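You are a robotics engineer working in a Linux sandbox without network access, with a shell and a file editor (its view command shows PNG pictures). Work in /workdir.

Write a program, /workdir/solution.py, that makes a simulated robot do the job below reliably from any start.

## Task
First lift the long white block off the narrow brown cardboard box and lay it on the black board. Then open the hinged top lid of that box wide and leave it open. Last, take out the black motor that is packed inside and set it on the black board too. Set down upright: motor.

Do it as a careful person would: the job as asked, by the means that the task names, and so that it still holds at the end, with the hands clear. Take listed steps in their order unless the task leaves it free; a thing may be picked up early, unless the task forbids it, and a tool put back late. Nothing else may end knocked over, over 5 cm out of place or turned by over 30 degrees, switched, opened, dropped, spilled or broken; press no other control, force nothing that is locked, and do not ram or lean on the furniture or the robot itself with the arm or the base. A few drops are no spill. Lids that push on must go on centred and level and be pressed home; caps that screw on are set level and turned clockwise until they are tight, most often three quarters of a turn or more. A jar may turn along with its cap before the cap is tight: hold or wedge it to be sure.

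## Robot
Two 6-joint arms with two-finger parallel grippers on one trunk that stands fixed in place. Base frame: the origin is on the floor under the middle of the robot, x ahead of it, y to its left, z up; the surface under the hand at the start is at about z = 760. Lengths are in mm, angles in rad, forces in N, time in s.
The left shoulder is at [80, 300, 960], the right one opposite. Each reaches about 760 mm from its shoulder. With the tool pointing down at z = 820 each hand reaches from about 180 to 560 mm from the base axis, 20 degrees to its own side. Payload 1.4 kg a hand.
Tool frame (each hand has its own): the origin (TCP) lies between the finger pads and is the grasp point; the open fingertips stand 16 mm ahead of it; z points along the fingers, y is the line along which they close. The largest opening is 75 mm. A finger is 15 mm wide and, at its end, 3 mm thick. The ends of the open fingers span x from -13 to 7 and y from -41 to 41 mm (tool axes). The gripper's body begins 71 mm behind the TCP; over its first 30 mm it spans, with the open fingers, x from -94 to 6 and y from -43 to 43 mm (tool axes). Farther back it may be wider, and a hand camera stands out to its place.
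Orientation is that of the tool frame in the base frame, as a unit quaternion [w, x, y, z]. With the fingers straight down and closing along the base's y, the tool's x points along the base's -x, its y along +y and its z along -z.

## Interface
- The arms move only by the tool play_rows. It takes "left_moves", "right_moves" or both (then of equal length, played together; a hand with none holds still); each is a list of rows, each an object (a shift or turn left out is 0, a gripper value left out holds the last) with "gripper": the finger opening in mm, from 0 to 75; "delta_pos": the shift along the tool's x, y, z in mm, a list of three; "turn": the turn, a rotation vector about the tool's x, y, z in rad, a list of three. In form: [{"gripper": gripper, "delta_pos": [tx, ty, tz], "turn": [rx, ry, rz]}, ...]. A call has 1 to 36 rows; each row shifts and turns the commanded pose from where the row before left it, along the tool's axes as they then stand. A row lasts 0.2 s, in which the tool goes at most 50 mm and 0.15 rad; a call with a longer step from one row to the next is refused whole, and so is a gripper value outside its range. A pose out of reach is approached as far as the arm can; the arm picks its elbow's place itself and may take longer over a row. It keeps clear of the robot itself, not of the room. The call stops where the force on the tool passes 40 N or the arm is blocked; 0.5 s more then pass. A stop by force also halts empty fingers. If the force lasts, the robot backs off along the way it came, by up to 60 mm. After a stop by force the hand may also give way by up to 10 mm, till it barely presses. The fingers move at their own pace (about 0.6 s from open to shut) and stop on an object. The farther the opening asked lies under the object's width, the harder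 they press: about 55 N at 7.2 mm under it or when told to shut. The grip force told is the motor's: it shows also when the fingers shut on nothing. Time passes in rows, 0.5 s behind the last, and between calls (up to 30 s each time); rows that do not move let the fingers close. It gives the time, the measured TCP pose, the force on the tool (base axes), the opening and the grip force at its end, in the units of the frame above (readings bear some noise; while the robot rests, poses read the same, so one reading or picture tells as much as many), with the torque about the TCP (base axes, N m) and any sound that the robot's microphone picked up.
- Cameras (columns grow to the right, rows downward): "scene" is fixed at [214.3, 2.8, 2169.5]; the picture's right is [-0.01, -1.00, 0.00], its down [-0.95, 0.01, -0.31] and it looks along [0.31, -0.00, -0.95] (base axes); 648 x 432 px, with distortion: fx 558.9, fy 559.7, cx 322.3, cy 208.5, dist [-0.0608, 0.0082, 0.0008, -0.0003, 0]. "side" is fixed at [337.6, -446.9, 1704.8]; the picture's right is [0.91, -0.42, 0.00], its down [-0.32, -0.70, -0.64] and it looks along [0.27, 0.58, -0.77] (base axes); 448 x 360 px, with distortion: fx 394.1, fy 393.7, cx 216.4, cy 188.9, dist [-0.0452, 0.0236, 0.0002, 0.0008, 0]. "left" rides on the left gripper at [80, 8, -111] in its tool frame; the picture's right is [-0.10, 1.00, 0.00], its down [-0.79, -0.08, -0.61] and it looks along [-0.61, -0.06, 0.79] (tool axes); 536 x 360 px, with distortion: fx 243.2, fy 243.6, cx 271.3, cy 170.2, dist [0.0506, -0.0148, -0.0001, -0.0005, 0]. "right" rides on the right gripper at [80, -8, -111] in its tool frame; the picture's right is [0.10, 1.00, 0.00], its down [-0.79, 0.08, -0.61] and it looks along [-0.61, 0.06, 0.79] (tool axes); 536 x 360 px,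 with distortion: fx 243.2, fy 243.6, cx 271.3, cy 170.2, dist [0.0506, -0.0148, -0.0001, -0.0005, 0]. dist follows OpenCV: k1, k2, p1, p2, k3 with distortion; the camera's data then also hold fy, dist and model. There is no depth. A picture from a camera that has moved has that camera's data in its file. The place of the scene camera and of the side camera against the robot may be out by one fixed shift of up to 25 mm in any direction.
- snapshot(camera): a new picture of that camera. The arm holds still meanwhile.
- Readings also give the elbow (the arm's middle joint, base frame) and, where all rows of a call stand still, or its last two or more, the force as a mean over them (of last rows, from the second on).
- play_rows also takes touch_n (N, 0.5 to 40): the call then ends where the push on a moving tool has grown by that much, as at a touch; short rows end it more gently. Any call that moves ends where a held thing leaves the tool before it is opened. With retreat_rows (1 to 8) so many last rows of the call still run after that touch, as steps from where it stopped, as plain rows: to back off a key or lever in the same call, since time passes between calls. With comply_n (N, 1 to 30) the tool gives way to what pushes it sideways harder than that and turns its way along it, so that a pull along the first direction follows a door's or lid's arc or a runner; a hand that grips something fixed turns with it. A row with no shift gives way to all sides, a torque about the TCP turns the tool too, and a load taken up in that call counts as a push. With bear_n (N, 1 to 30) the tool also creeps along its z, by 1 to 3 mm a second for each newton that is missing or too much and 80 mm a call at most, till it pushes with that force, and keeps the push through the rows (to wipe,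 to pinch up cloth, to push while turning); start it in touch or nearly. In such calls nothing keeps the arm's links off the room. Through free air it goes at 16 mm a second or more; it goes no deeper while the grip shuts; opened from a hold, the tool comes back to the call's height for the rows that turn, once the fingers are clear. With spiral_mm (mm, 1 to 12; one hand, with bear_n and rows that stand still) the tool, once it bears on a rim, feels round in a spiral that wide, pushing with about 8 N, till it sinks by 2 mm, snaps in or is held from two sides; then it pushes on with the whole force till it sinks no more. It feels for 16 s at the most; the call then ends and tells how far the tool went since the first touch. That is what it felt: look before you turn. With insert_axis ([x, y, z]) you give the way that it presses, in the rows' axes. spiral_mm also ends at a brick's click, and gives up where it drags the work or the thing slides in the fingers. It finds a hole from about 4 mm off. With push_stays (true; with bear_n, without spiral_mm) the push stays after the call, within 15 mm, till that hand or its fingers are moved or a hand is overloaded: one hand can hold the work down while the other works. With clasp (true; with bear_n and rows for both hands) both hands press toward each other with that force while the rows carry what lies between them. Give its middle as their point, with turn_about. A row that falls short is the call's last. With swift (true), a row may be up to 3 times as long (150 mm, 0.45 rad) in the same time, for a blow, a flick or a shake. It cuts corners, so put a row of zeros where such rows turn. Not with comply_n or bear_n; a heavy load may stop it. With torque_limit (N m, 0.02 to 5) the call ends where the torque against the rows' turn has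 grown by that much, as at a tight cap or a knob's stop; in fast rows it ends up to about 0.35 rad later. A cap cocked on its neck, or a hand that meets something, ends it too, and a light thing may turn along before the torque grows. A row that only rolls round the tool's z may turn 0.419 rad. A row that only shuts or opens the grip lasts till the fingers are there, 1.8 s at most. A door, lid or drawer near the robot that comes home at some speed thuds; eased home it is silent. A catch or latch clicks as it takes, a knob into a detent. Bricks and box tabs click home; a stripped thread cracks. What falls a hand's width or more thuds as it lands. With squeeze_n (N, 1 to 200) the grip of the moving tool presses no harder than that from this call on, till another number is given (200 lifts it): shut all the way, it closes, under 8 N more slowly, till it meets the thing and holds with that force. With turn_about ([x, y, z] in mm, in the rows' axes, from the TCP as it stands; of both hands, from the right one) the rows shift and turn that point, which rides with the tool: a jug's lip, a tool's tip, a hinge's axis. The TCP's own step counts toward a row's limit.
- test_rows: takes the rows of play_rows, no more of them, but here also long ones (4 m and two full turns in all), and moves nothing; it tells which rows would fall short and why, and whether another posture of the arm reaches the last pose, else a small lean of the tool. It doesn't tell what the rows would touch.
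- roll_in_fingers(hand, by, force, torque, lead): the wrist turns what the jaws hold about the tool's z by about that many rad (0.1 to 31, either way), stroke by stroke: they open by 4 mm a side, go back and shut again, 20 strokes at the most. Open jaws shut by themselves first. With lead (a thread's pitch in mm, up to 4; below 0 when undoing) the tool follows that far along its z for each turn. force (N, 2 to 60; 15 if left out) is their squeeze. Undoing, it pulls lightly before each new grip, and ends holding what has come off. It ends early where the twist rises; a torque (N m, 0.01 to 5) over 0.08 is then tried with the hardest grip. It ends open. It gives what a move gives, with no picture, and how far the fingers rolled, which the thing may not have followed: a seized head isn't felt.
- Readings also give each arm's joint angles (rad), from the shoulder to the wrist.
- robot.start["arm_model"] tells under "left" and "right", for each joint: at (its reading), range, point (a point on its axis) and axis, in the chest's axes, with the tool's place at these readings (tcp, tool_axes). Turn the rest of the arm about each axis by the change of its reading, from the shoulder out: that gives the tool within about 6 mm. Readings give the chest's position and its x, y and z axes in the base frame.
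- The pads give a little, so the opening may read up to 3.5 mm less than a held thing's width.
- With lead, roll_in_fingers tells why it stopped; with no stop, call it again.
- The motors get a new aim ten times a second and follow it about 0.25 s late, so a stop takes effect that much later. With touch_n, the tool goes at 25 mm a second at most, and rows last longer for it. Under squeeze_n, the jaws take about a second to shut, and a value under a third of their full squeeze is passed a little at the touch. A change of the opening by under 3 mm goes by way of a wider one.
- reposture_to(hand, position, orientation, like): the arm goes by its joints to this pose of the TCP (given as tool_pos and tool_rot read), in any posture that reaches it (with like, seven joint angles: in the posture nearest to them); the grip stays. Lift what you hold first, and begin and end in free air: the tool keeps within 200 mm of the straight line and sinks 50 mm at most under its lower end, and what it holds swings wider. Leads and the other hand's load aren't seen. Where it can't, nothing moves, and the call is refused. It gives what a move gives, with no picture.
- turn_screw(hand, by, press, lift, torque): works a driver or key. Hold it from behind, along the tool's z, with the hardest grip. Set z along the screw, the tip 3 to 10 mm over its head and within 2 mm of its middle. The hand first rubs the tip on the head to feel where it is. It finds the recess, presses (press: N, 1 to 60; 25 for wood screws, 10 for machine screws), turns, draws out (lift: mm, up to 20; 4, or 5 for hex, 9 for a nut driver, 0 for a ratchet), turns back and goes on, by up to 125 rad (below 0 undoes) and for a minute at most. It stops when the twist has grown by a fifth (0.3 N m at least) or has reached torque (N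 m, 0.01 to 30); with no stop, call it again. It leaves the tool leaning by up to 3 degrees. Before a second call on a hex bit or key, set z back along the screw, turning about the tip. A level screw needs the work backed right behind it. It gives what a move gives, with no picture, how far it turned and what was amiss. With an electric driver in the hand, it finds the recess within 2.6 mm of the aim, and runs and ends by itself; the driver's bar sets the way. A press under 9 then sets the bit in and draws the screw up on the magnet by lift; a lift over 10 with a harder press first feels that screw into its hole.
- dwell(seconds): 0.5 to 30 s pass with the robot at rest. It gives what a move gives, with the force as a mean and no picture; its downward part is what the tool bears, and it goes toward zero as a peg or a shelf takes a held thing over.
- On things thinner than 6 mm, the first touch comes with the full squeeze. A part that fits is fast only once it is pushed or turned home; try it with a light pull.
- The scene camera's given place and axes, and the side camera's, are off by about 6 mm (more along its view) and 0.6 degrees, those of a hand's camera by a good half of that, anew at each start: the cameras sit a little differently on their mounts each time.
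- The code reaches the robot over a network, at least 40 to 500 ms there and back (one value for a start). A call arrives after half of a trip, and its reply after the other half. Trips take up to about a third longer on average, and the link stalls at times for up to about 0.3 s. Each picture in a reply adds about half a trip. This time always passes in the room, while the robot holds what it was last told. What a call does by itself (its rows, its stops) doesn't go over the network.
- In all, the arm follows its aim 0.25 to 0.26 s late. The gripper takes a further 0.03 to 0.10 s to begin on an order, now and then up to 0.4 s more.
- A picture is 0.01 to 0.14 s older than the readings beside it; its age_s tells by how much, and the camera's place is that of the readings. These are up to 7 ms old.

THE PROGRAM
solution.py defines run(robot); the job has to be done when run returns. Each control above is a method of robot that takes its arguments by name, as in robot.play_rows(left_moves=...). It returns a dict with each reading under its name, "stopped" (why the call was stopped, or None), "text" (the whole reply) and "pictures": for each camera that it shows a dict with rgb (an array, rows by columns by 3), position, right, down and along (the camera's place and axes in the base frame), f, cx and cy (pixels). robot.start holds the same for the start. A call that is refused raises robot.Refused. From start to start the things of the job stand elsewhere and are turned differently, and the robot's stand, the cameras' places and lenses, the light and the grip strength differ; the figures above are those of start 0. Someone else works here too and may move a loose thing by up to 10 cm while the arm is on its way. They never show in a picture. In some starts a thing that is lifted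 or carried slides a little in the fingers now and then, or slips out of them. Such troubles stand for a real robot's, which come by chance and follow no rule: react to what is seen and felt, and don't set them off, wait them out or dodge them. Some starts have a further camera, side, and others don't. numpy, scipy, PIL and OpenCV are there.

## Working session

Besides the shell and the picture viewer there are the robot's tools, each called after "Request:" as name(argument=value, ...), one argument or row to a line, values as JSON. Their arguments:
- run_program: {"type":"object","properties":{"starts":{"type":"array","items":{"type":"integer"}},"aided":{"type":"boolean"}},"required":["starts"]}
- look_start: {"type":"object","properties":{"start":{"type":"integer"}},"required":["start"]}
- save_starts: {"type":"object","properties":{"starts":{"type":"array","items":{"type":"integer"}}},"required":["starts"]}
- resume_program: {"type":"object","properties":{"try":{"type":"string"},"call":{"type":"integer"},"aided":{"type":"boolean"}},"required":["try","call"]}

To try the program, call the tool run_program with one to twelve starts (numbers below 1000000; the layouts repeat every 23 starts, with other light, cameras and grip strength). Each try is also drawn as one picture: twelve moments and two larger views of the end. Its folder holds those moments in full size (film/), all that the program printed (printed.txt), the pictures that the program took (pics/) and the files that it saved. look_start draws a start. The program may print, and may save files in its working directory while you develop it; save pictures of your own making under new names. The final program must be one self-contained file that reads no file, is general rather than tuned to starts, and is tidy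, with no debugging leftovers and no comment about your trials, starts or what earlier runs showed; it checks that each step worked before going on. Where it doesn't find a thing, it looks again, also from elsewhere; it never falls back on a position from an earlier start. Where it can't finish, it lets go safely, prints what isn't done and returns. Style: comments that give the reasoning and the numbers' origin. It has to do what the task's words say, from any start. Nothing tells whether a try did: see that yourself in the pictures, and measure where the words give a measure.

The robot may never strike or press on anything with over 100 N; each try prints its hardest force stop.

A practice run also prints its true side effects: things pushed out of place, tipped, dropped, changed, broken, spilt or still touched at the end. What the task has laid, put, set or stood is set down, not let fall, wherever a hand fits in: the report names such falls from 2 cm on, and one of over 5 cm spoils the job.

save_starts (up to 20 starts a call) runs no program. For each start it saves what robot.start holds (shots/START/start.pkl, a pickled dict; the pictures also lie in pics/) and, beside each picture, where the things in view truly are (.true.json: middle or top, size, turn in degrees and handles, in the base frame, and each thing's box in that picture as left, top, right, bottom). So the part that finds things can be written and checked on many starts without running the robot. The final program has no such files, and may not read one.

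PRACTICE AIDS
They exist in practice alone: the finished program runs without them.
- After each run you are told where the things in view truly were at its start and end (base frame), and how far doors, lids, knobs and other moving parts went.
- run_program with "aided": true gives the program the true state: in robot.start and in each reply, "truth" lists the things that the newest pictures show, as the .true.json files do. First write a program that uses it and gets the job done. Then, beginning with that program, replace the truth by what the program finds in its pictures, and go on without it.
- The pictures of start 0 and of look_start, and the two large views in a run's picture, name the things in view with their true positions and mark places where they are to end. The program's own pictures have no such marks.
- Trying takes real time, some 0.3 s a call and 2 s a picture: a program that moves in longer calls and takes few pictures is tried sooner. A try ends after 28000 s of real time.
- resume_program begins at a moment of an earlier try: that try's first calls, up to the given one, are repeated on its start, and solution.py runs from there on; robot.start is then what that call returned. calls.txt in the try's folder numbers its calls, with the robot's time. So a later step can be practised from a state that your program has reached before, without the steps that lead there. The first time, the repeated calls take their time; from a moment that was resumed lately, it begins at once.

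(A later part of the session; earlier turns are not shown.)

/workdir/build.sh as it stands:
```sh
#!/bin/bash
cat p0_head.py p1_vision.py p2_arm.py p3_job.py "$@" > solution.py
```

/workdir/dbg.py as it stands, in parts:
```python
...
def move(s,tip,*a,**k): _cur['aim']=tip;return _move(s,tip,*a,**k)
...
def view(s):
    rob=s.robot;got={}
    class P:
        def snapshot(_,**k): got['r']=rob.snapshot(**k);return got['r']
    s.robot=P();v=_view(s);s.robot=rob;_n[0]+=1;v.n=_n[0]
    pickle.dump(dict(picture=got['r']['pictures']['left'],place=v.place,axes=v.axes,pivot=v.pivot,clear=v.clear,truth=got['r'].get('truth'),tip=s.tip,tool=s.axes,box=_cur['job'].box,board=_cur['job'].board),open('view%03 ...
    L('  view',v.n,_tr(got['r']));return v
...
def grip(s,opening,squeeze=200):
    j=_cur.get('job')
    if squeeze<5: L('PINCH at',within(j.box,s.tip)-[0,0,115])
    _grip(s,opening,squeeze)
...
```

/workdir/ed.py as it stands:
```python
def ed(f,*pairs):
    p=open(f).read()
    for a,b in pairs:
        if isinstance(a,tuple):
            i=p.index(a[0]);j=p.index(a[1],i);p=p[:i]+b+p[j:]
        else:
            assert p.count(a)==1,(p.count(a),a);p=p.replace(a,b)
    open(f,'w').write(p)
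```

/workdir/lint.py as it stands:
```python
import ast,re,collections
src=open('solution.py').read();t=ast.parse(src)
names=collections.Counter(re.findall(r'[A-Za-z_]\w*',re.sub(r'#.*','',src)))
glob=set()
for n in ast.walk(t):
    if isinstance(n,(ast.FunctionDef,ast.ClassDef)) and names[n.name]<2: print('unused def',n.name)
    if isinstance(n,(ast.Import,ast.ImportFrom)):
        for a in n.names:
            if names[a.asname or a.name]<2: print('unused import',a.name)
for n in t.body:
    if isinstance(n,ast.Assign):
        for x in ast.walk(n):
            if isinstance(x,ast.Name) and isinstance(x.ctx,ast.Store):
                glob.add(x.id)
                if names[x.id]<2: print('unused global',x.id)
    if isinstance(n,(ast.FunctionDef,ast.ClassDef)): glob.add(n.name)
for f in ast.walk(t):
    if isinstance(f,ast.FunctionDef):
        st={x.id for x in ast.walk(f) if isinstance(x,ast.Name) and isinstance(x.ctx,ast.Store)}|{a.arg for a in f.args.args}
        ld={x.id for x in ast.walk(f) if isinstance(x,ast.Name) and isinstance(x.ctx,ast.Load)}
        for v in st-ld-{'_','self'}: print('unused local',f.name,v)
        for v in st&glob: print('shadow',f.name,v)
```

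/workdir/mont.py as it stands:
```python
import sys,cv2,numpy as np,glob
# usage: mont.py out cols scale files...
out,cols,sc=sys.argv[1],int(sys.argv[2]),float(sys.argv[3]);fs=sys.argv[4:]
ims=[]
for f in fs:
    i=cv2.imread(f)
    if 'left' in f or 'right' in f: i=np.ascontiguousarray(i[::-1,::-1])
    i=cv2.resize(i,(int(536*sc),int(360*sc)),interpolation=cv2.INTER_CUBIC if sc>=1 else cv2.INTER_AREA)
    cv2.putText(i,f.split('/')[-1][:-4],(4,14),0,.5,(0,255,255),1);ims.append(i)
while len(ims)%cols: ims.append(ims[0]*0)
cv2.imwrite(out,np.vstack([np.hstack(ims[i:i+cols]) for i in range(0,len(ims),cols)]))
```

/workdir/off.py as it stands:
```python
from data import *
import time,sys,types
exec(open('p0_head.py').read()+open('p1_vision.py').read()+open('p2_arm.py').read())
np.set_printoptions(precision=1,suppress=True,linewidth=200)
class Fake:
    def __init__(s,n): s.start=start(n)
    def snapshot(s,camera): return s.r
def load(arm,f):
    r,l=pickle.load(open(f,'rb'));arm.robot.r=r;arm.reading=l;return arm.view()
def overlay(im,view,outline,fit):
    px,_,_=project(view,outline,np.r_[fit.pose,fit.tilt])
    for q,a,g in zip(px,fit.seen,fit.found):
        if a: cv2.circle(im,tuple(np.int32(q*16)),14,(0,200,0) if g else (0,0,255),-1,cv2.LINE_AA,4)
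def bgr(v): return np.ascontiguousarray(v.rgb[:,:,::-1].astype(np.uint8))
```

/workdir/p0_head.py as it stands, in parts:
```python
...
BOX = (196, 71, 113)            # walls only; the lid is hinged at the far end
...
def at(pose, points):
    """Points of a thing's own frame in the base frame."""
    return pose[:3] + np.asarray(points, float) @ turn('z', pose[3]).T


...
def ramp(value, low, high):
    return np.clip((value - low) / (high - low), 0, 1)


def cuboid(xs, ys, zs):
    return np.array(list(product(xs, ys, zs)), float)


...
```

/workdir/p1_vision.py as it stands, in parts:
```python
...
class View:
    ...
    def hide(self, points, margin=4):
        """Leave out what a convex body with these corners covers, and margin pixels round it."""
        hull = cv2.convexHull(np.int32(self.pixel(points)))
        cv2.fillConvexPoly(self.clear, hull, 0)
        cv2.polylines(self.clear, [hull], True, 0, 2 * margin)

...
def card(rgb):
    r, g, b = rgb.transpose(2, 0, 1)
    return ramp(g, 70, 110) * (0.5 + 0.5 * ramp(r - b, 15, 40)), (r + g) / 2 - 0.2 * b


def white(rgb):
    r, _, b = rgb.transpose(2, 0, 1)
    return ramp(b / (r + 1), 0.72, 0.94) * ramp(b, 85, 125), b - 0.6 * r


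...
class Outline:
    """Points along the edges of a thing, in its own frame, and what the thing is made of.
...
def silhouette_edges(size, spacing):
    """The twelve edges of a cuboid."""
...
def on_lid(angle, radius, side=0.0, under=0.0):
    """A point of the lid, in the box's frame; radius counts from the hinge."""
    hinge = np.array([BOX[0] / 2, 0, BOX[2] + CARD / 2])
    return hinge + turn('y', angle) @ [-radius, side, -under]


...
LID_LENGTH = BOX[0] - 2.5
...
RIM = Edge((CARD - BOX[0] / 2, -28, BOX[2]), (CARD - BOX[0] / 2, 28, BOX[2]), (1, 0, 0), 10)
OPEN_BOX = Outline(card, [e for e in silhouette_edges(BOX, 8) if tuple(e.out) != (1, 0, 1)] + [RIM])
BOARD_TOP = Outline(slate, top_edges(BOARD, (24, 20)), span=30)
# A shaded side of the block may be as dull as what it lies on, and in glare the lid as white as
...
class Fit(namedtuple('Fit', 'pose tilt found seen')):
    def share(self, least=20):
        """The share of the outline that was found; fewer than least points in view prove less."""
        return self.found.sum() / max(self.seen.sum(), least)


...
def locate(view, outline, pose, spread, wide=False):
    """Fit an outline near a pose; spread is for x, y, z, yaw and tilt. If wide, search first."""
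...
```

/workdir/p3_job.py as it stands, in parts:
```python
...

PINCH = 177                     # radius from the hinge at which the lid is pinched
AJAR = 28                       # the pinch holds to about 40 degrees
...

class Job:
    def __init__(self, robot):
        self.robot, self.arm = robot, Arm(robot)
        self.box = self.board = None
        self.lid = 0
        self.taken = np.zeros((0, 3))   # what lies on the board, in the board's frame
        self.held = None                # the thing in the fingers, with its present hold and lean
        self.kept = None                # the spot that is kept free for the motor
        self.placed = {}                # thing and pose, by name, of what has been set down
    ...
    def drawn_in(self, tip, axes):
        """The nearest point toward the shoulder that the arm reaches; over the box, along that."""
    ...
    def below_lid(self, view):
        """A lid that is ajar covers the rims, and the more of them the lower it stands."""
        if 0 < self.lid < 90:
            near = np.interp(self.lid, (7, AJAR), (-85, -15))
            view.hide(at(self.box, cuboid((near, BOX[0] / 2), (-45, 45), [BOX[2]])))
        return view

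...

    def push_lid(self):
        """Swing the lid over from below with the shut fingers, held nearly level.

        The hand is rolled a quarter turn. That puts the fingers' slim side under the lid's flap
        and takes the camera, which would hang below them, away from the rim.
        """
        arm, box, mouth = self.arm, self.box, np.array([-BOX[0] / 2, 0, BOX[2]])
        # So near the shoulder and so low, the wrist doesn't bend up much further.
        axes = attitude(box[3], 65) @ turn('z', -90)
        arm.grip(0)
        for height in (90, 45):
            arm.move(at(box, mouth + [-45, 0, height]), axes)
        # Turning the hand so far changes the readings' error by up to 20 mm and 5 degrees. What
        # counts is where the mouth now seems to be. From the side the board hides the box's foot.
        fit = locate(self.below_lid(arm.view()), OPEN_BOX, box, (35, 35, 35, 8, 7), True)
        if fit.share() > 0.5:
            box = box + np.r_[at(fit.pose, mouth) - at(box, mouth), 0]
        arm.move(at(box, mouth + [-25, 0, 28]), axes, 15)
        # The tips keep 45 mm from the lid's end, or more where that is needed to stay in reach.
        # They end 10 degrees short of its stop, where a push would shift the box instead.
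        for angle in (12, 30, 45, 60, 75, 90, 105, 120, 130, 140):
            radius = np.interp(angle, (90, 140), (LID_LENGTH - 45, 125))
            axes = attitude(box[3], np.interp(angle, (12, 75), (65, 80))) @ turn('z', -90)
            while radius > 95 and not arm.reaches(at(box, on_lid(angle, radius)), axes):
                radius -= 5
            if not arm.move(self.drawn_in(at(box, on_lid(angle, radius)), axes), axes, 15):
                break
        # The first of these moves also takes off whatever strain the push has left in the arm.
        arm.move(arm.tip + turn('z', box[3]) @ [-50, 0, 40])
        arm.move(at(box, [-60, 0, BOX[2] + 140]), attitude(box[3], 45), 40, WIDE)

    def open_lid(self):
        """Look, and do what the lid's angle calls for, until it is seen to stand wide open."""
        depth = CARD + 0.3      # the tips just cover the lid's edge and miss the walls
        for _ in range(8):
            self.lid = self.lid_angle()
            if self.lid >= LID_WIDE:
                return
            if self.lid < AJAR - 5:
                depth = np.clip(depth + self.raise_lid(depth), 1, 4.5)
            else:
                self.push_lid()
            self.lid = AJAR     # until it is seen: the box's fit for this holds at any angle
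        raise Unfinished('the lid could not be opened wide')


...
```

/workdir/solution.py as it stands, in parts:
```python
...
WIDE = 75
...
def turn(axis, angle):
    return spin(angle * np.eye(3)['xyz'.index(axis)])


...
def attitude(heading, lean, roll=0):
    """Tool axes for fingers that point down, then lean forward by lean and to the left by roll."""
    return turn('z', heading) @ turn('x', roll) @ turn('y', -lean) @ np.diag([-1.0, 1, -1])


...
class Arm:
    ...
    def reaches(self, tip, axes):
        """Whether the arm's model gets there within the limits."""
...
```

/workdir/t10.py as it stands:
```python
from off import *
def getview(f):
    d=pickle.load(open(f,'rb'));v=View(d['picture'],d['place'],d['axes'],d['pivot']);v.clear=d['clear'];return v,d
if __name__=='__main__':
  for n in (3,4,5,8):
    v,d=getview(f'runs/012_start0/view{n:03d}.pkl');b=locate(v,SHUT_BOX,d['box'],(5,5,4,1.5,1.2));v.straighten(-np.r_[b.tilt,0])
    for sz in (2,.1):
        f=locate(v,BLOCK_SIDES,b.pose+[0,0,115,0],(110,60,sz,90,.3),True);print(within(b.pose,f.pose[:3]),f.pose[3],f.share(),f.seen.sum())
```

View /workdir/v/a.png

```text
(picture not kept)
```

```bash
cd /workdir; nproc; python3 mont.py v/a.png 4 0.72 runs/033_start21/ov018_left.jpg runs/034_start80/ov023_left.jpg runs/035_start73/ov021_left.jpg runs/035_start88/ov020_left.jpg runs/044_start1012/ov023_left.jpg runs/045_start94/ov020_left.jpg runs/046_start110/ov023_left.jpg runs/046_start116/ov024_left.jpg runs/046_start117/ov022_left.jpg runs/046_start107/ov018_left.jpg runs/041_start1021/ov020_left.jpg runs/044_start1008/ov017_left.jpg
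```

```text
2
```

View /workdir/v/a.png

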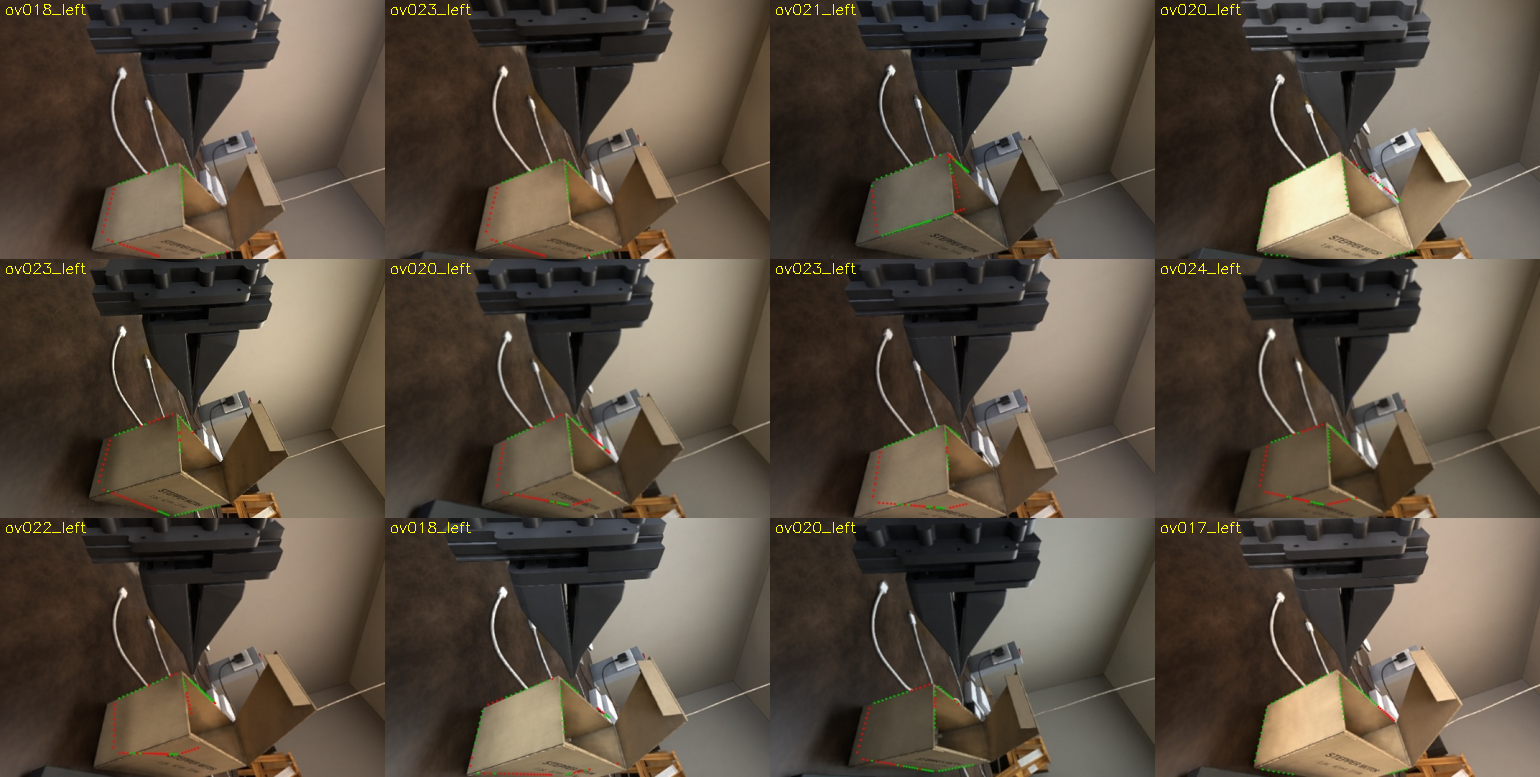

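```bash
cd /workdir; cat > t52.py <<'E'
from t10 import *
from multiprocessing import Pool
items=pickle.load(open('push_items.pkl','rb'));mouth=np.array([-98,0,113.])
E=[e for e in silhouette_edges(BOX, 8) if tuple(e.out) != (1, 0, 1)] + [RIM]
def dim(rgb):
    return card(rgb*1.6)[0],card(rgb)[1]
def lin(rgb):
    r,g,b=rgb.transpose(2,0,1)
    return ramp(g,35,130)*(0.5+0.5*ramp((r-b)/(r+1),0.1,0.25)),card(rgb)[1]
VAR={'A':(Outline(card,E),(35,35,35,8,7),True),'B':(Outline(dim,E),(35,35,35,8,7),True),'L':(Outline(lin,E),(35,35,35,8,7),True),'C':(Outline(card,E),(20,20,20,5,5),False)}
def one(it):
    f,lid=it[:2];v,d=getview(f)
    v.hide(at(d['box'],cuboid((-15,98),(-45,45),[113])))
    out={}
    for k,(o,s,w) in VAR.items():
        ft=locate(v,o,d['box'],s,w);out[k]=(ft.share(),at(ft.pose,mouth)-at(d['box'],mouth),ft.tilt,ft.pose)
    return out
if __name__=='__main__':
    R=Pool(2).map(one,items);pickle.dump(R,open('t52.pkl','wb'))
    for k in list(VAR)+['AB','AL','BL','ABL','LC']:
        b=[max((r[c] for c in k),key=lambda x:x[0]) for r in R]
        S=np.array([x[0] for x in b]);D=np.array([x[1] for x in b]);print(k,np.percentile(S,[0,5,10,25,50])*100,(S<.72).sum(),'mean',D.mean(0),'sd',D.std(0))
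    for it,r in zip(items,R):
        if min(r['A'][0],r['L'][0])<.75: print(it[0][5:19],*['%s %.2f %s'%(k,x[0],x[1].round()) for k,x in r.items()])
E
time OMP_NUM_THREADS=1 python3 t52.py
```

```text
A [42.  54.  59.4 84.7 95.4] 15 mean [3.4 0.6 1.8] sd [11.3  7.8  9.6]
B [57.7 69.5 81.6 89.1 95.6] 6 mean [-0.9 -2.4  3.6] sd [7.  2.7 9.6]
L [25.7 70.5 80.9 89.  95.6] 7 mean [-0.5 -2.7  3.2] sd [7.  5.7 9.8]
C [36.6 42.6 46.6 53.5 92.6] 39 mean [ 2.7 -3.1  2.3] sd [6.1 3.7 8.8]
AB [58.8 71.7 81.6 89.1 95.6] 5 mean [-0.7 -2.2  3.5] sd [7.3 3.3 9.6]
AL [54.7 70.6 80.9 89.  95.6] 6 mean [-0.8 -2.2  3.5] sd [7.1 2.7 9.7]
BL [63.6 72.1 81.6 89.1 95.6] 5 mean [-0.8 -2.2  3.5] sd [7.1 2.7 9.7]
ABL [63.6 75.1 81.6 89.1 95.6] 4 mean [-0.8 -2.2  3.5] sd [7.1 2.7 9.7]
LC [46.6 70.5 80.9 89.  95.9] 7 mean [-0.7 -2.2  3.5] sd [6.9 2.7 9.7]
032_start15/vi A 0.73 [-8. -2. 16.] B 0.73 [-8. -2. 16.] L 0.73 [-8. -2. 16.] C 0.48 [ 2. -4. 15.]
033_start15/vi A 0.69 [-10.  -5.  16.] B 0.70 [-10.  -5.  16.] L 0.70 [-10.  -5.  16.] C 0.37 [  1. -10.  16.]
034_start80/vi A 0.59 [19. 16.  1.] B 0.58 [ 2. -3. 10.] L 0.78 [-10.  -7.  11.] C 0.51 [ 6. -3. 10.]
035_start73/vi A 0.73 [36. 22. 19.] B 0.88 [-11.  -2.  20.] L 0.88 [-11.  -2.  20.] C 0.48 [-18. -12.  21.]
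035_start84/vi A 0.55 [-13.  -6.  13.] B 0.84 [-13.  -5.  14.] L 0.26 [ 12. -51. -11.] C 0.47 [-3. -7. 13.]
035_start93/vi A 0.48 [17. 12. -1.] B 0.83 [-5. -6. 10.] L 0.83 [-5. -6. 10.] C 0.41 [  8. -12.  10.]
041_start1017/ A 0.58 [12.  3. -6.] B 0.64 [  2. -11.   2.] L 0.64 [  2. -11.   2.] C 0.56 [13. -8.  1.]
041_start1021/ A 0.63 [ 18.   8. -14.] B 0.64 [-1. -7. -3.] L 0.67 [ 14.   4. -11.] C 0.64 [-1. -7. -3.]
043_start1008/ A 0.73 [-10.  -1.  20.] B 0.85 [-15.  -1.  22.] L 0.85 [-15.  -1.  22.] C 0.43 [-10.  -1.   2.]
044_start1009/ A 0.60 [ 6. -5.  9.] B 0.95 [-1. -3.  9.] L 0.95 [-1. -3.  9.] C 0.54 [ 6. -5.  9.]
044_start1011/ A 0.62 [12.  7. -5.] B 0.98 [-0. -3.  3.] L 0.98 [-0. -3.  3.] C 0.57 [10. -5.  1.]
044_start1012/ A 0.53 [18. 19.  6.] B 0.82 [-2.  2. 13.] L 0.82 [-2.  2. 13.] C 0.47 [-2. -4. 13.]
045_start94/vi A 0.42 [18. 17.  3.] B 0.59 [-19.  -9.  18.] L 0.66 [-10.  -3.  16.] C 0.46 [-14. -16.  18.]
046_start107/v A 0.55 [-6. -3. 12.] B 0.92 [-12.  -4.  14.] L 0.92 [-12.  -4.  14.] C 0.52 [-3. -4. 12.]
046_start110/v A 0.57 [28. 14. -6.] B 0.82 [-9. -8. 13.] L 0.82 [-9. -8. 13.] C 0.46 [  3. -11.  11.]
046_start111/v A 0.63 [42. 40. -7.] B 0.89 [-17.  -4.  23.] L 0.71 [-14.  -4.  22.] C 0.39 [-6.  1. -8.]
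046_start111/v A 0.77 [-17.  -2.  15.] B 0.69 [-16.  -2.  15.] L 0.71 [-17.  -2.  15.] C 0.56 [ 3.  2. 10.]
046_start116/v A 0.49 [ 45.  25. -17.] B 0.84 [-8. -7.  8.] L 0.84 [-8. -7.  8.] C 0.45 [  6. -11.   8.]
046_start117/v A 0.50 [33. 26.  8.] B 0.81 [-10.  -1.  17.] L 0.81 [-10.  -1.  17.] C 0.51 [-1. -4. 16.]
real	4m27.072s
user	8m9.198s
sys	0m6.154s
```

```bash
cd /workdir; cat > e1.py <<'E'
from ed import ed
ed('p1_vision.py',
('''def white(rgb):''','''def shaded_card(rgb):
    """Toward the table the box's walls get less than two thirds of the light."""
    return card(1.6 * rgb)[0], card(rgb)[1]


def white(rgb):'''),
("""OPEN_BOX = Outline(card, [e for e in silhouette_edges(BOX, 8) if tuple(e.out) != (1, 0, 1)] + [RIM])
""","""WALLS = [edge for edge in silhouette_edges(BOX, 8) if tuple(edge.out) != (1, 0, 1)] + [RIM]
OPEN_BOX = Outline(card, WALLS)
BOX_FROM_SIDE = Outline(shaded_card, WALLS, other=OPEN_BOX)
"""))
ed('p3_job.py',
(('    def push_lid(self):','    def open_lid(self):'),'''    def push_lid(self):
        """Swing the lid over from below with the shut fingers, held nearly level."""
        arm, box = self.arm, self.box
        arm.grip(0)
        for height in (90, 45):
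            arm.move(at(box, MOUTH + [-45, 0, height]), pushing(box, 0))
        # Turning the hand so far changes the readings' error by up to 25 mm and 7 degrees. What
        # counts is where the mouth now seems to be. From the side the board hides the box's foot.
        fit = locate(self.below_lid(arm.view()), BOX_FROM_SIDE, box, (35, 35, 35, 8, 7), True)
        if fit.share() > 0.5:
            self.swing_lid(box + np.r_[at(fit.pose, MOUTH) - at(box, MOUTH), 0])
        arm.move(at(box, MOUTH + [-25, 0, 140]), attitude(box[3], 45), 40, WIDE)

    def swing_lid(self, box):
        arm = self.arm
        arm.move(at(box, MOUTH + [-25, 0, 28]), pushing(box, 0), 15)
        # The tips keep 45 mm from the lid's end, or more where that is needed to stay in reach.
        # They end 10 degrees short of its stop, where a push would shift the box instead.
        for angle in (12, 30, 45, 60, 75, 90, 105, 120, 130, 140):
            radius, axes = np.interp(angle, (90, 140), (LID_LENGTH - 45, 125)), pushing(box, angle)
            while radius > 95 and not arm.reaches(at(box, on_lid(angle, radius)), axes):
                radius -= 5
            if not arm.move(self.drawn_in(at(box, on_lid(angle, radius)), axes), axes, 15):
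                break
        # This also takes off whatever strain the push has left in the arm.
        arm.move(arm.tip + turn('z', box[3]) @ [-50, 0, 40])

'''),
('''class Job:''','''def pushing(box, angle):
    """Axes of the hand while it pushes a lid that is open by this angle.

    A quarter turn puts the fingers' slim side under the flap and takes the camera, which would hang
    below them, away from the rim. At the mouth the wrist doesn't bend up by much over 65 degrees.
    """
    return attitude(box[3], np.interp(angle, (12, 75), (65, 80))) @ turn('z', -90)


class Job:'''),
("""PINCH = 177 ""","""MOUTH = np.array([-BOX[0] / 2, 0, BOX[2]])      # middle of the front wall's rim
PINCH = 177 """))
E
python3 e1.py; grep -n "def open_lid" -B22 p3_job.py | head -8; ./build.sh; awk 'length>100{print FILENAME": "FNR": "$0}' solution.py; python3 lint.py | grep -v " x$\| e$\| edge$"; python3 -c "import solution"; ./build.sh dbg.py
```

```text
745-            arm.move(at(box, MOUTH + [-45, 0, height]), pushing(box, 0))
746-        # Turning the hand so far changes the readings' error by up to 25 mm and 7 degrees. What
747-        # counts is where the mouth now seems to be. From the side the board hides the box's foot.
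748-        fit = locate(self.below_lid(arm.view()), BOX_FROM_SIDE, box, (35, 35, 35, 8, 7), True)
749-        if fit.share() > 0.5:
750-            self.swing_lid(box + np.r_[at(fit.pose, MOUTH) - at(box, MOUTH), 0])
751-        arm.move(at(box, MOUTH + [-25, 0, 140]), attitude(box[3], 45), 40, WIDE)
752-
unused def run
```

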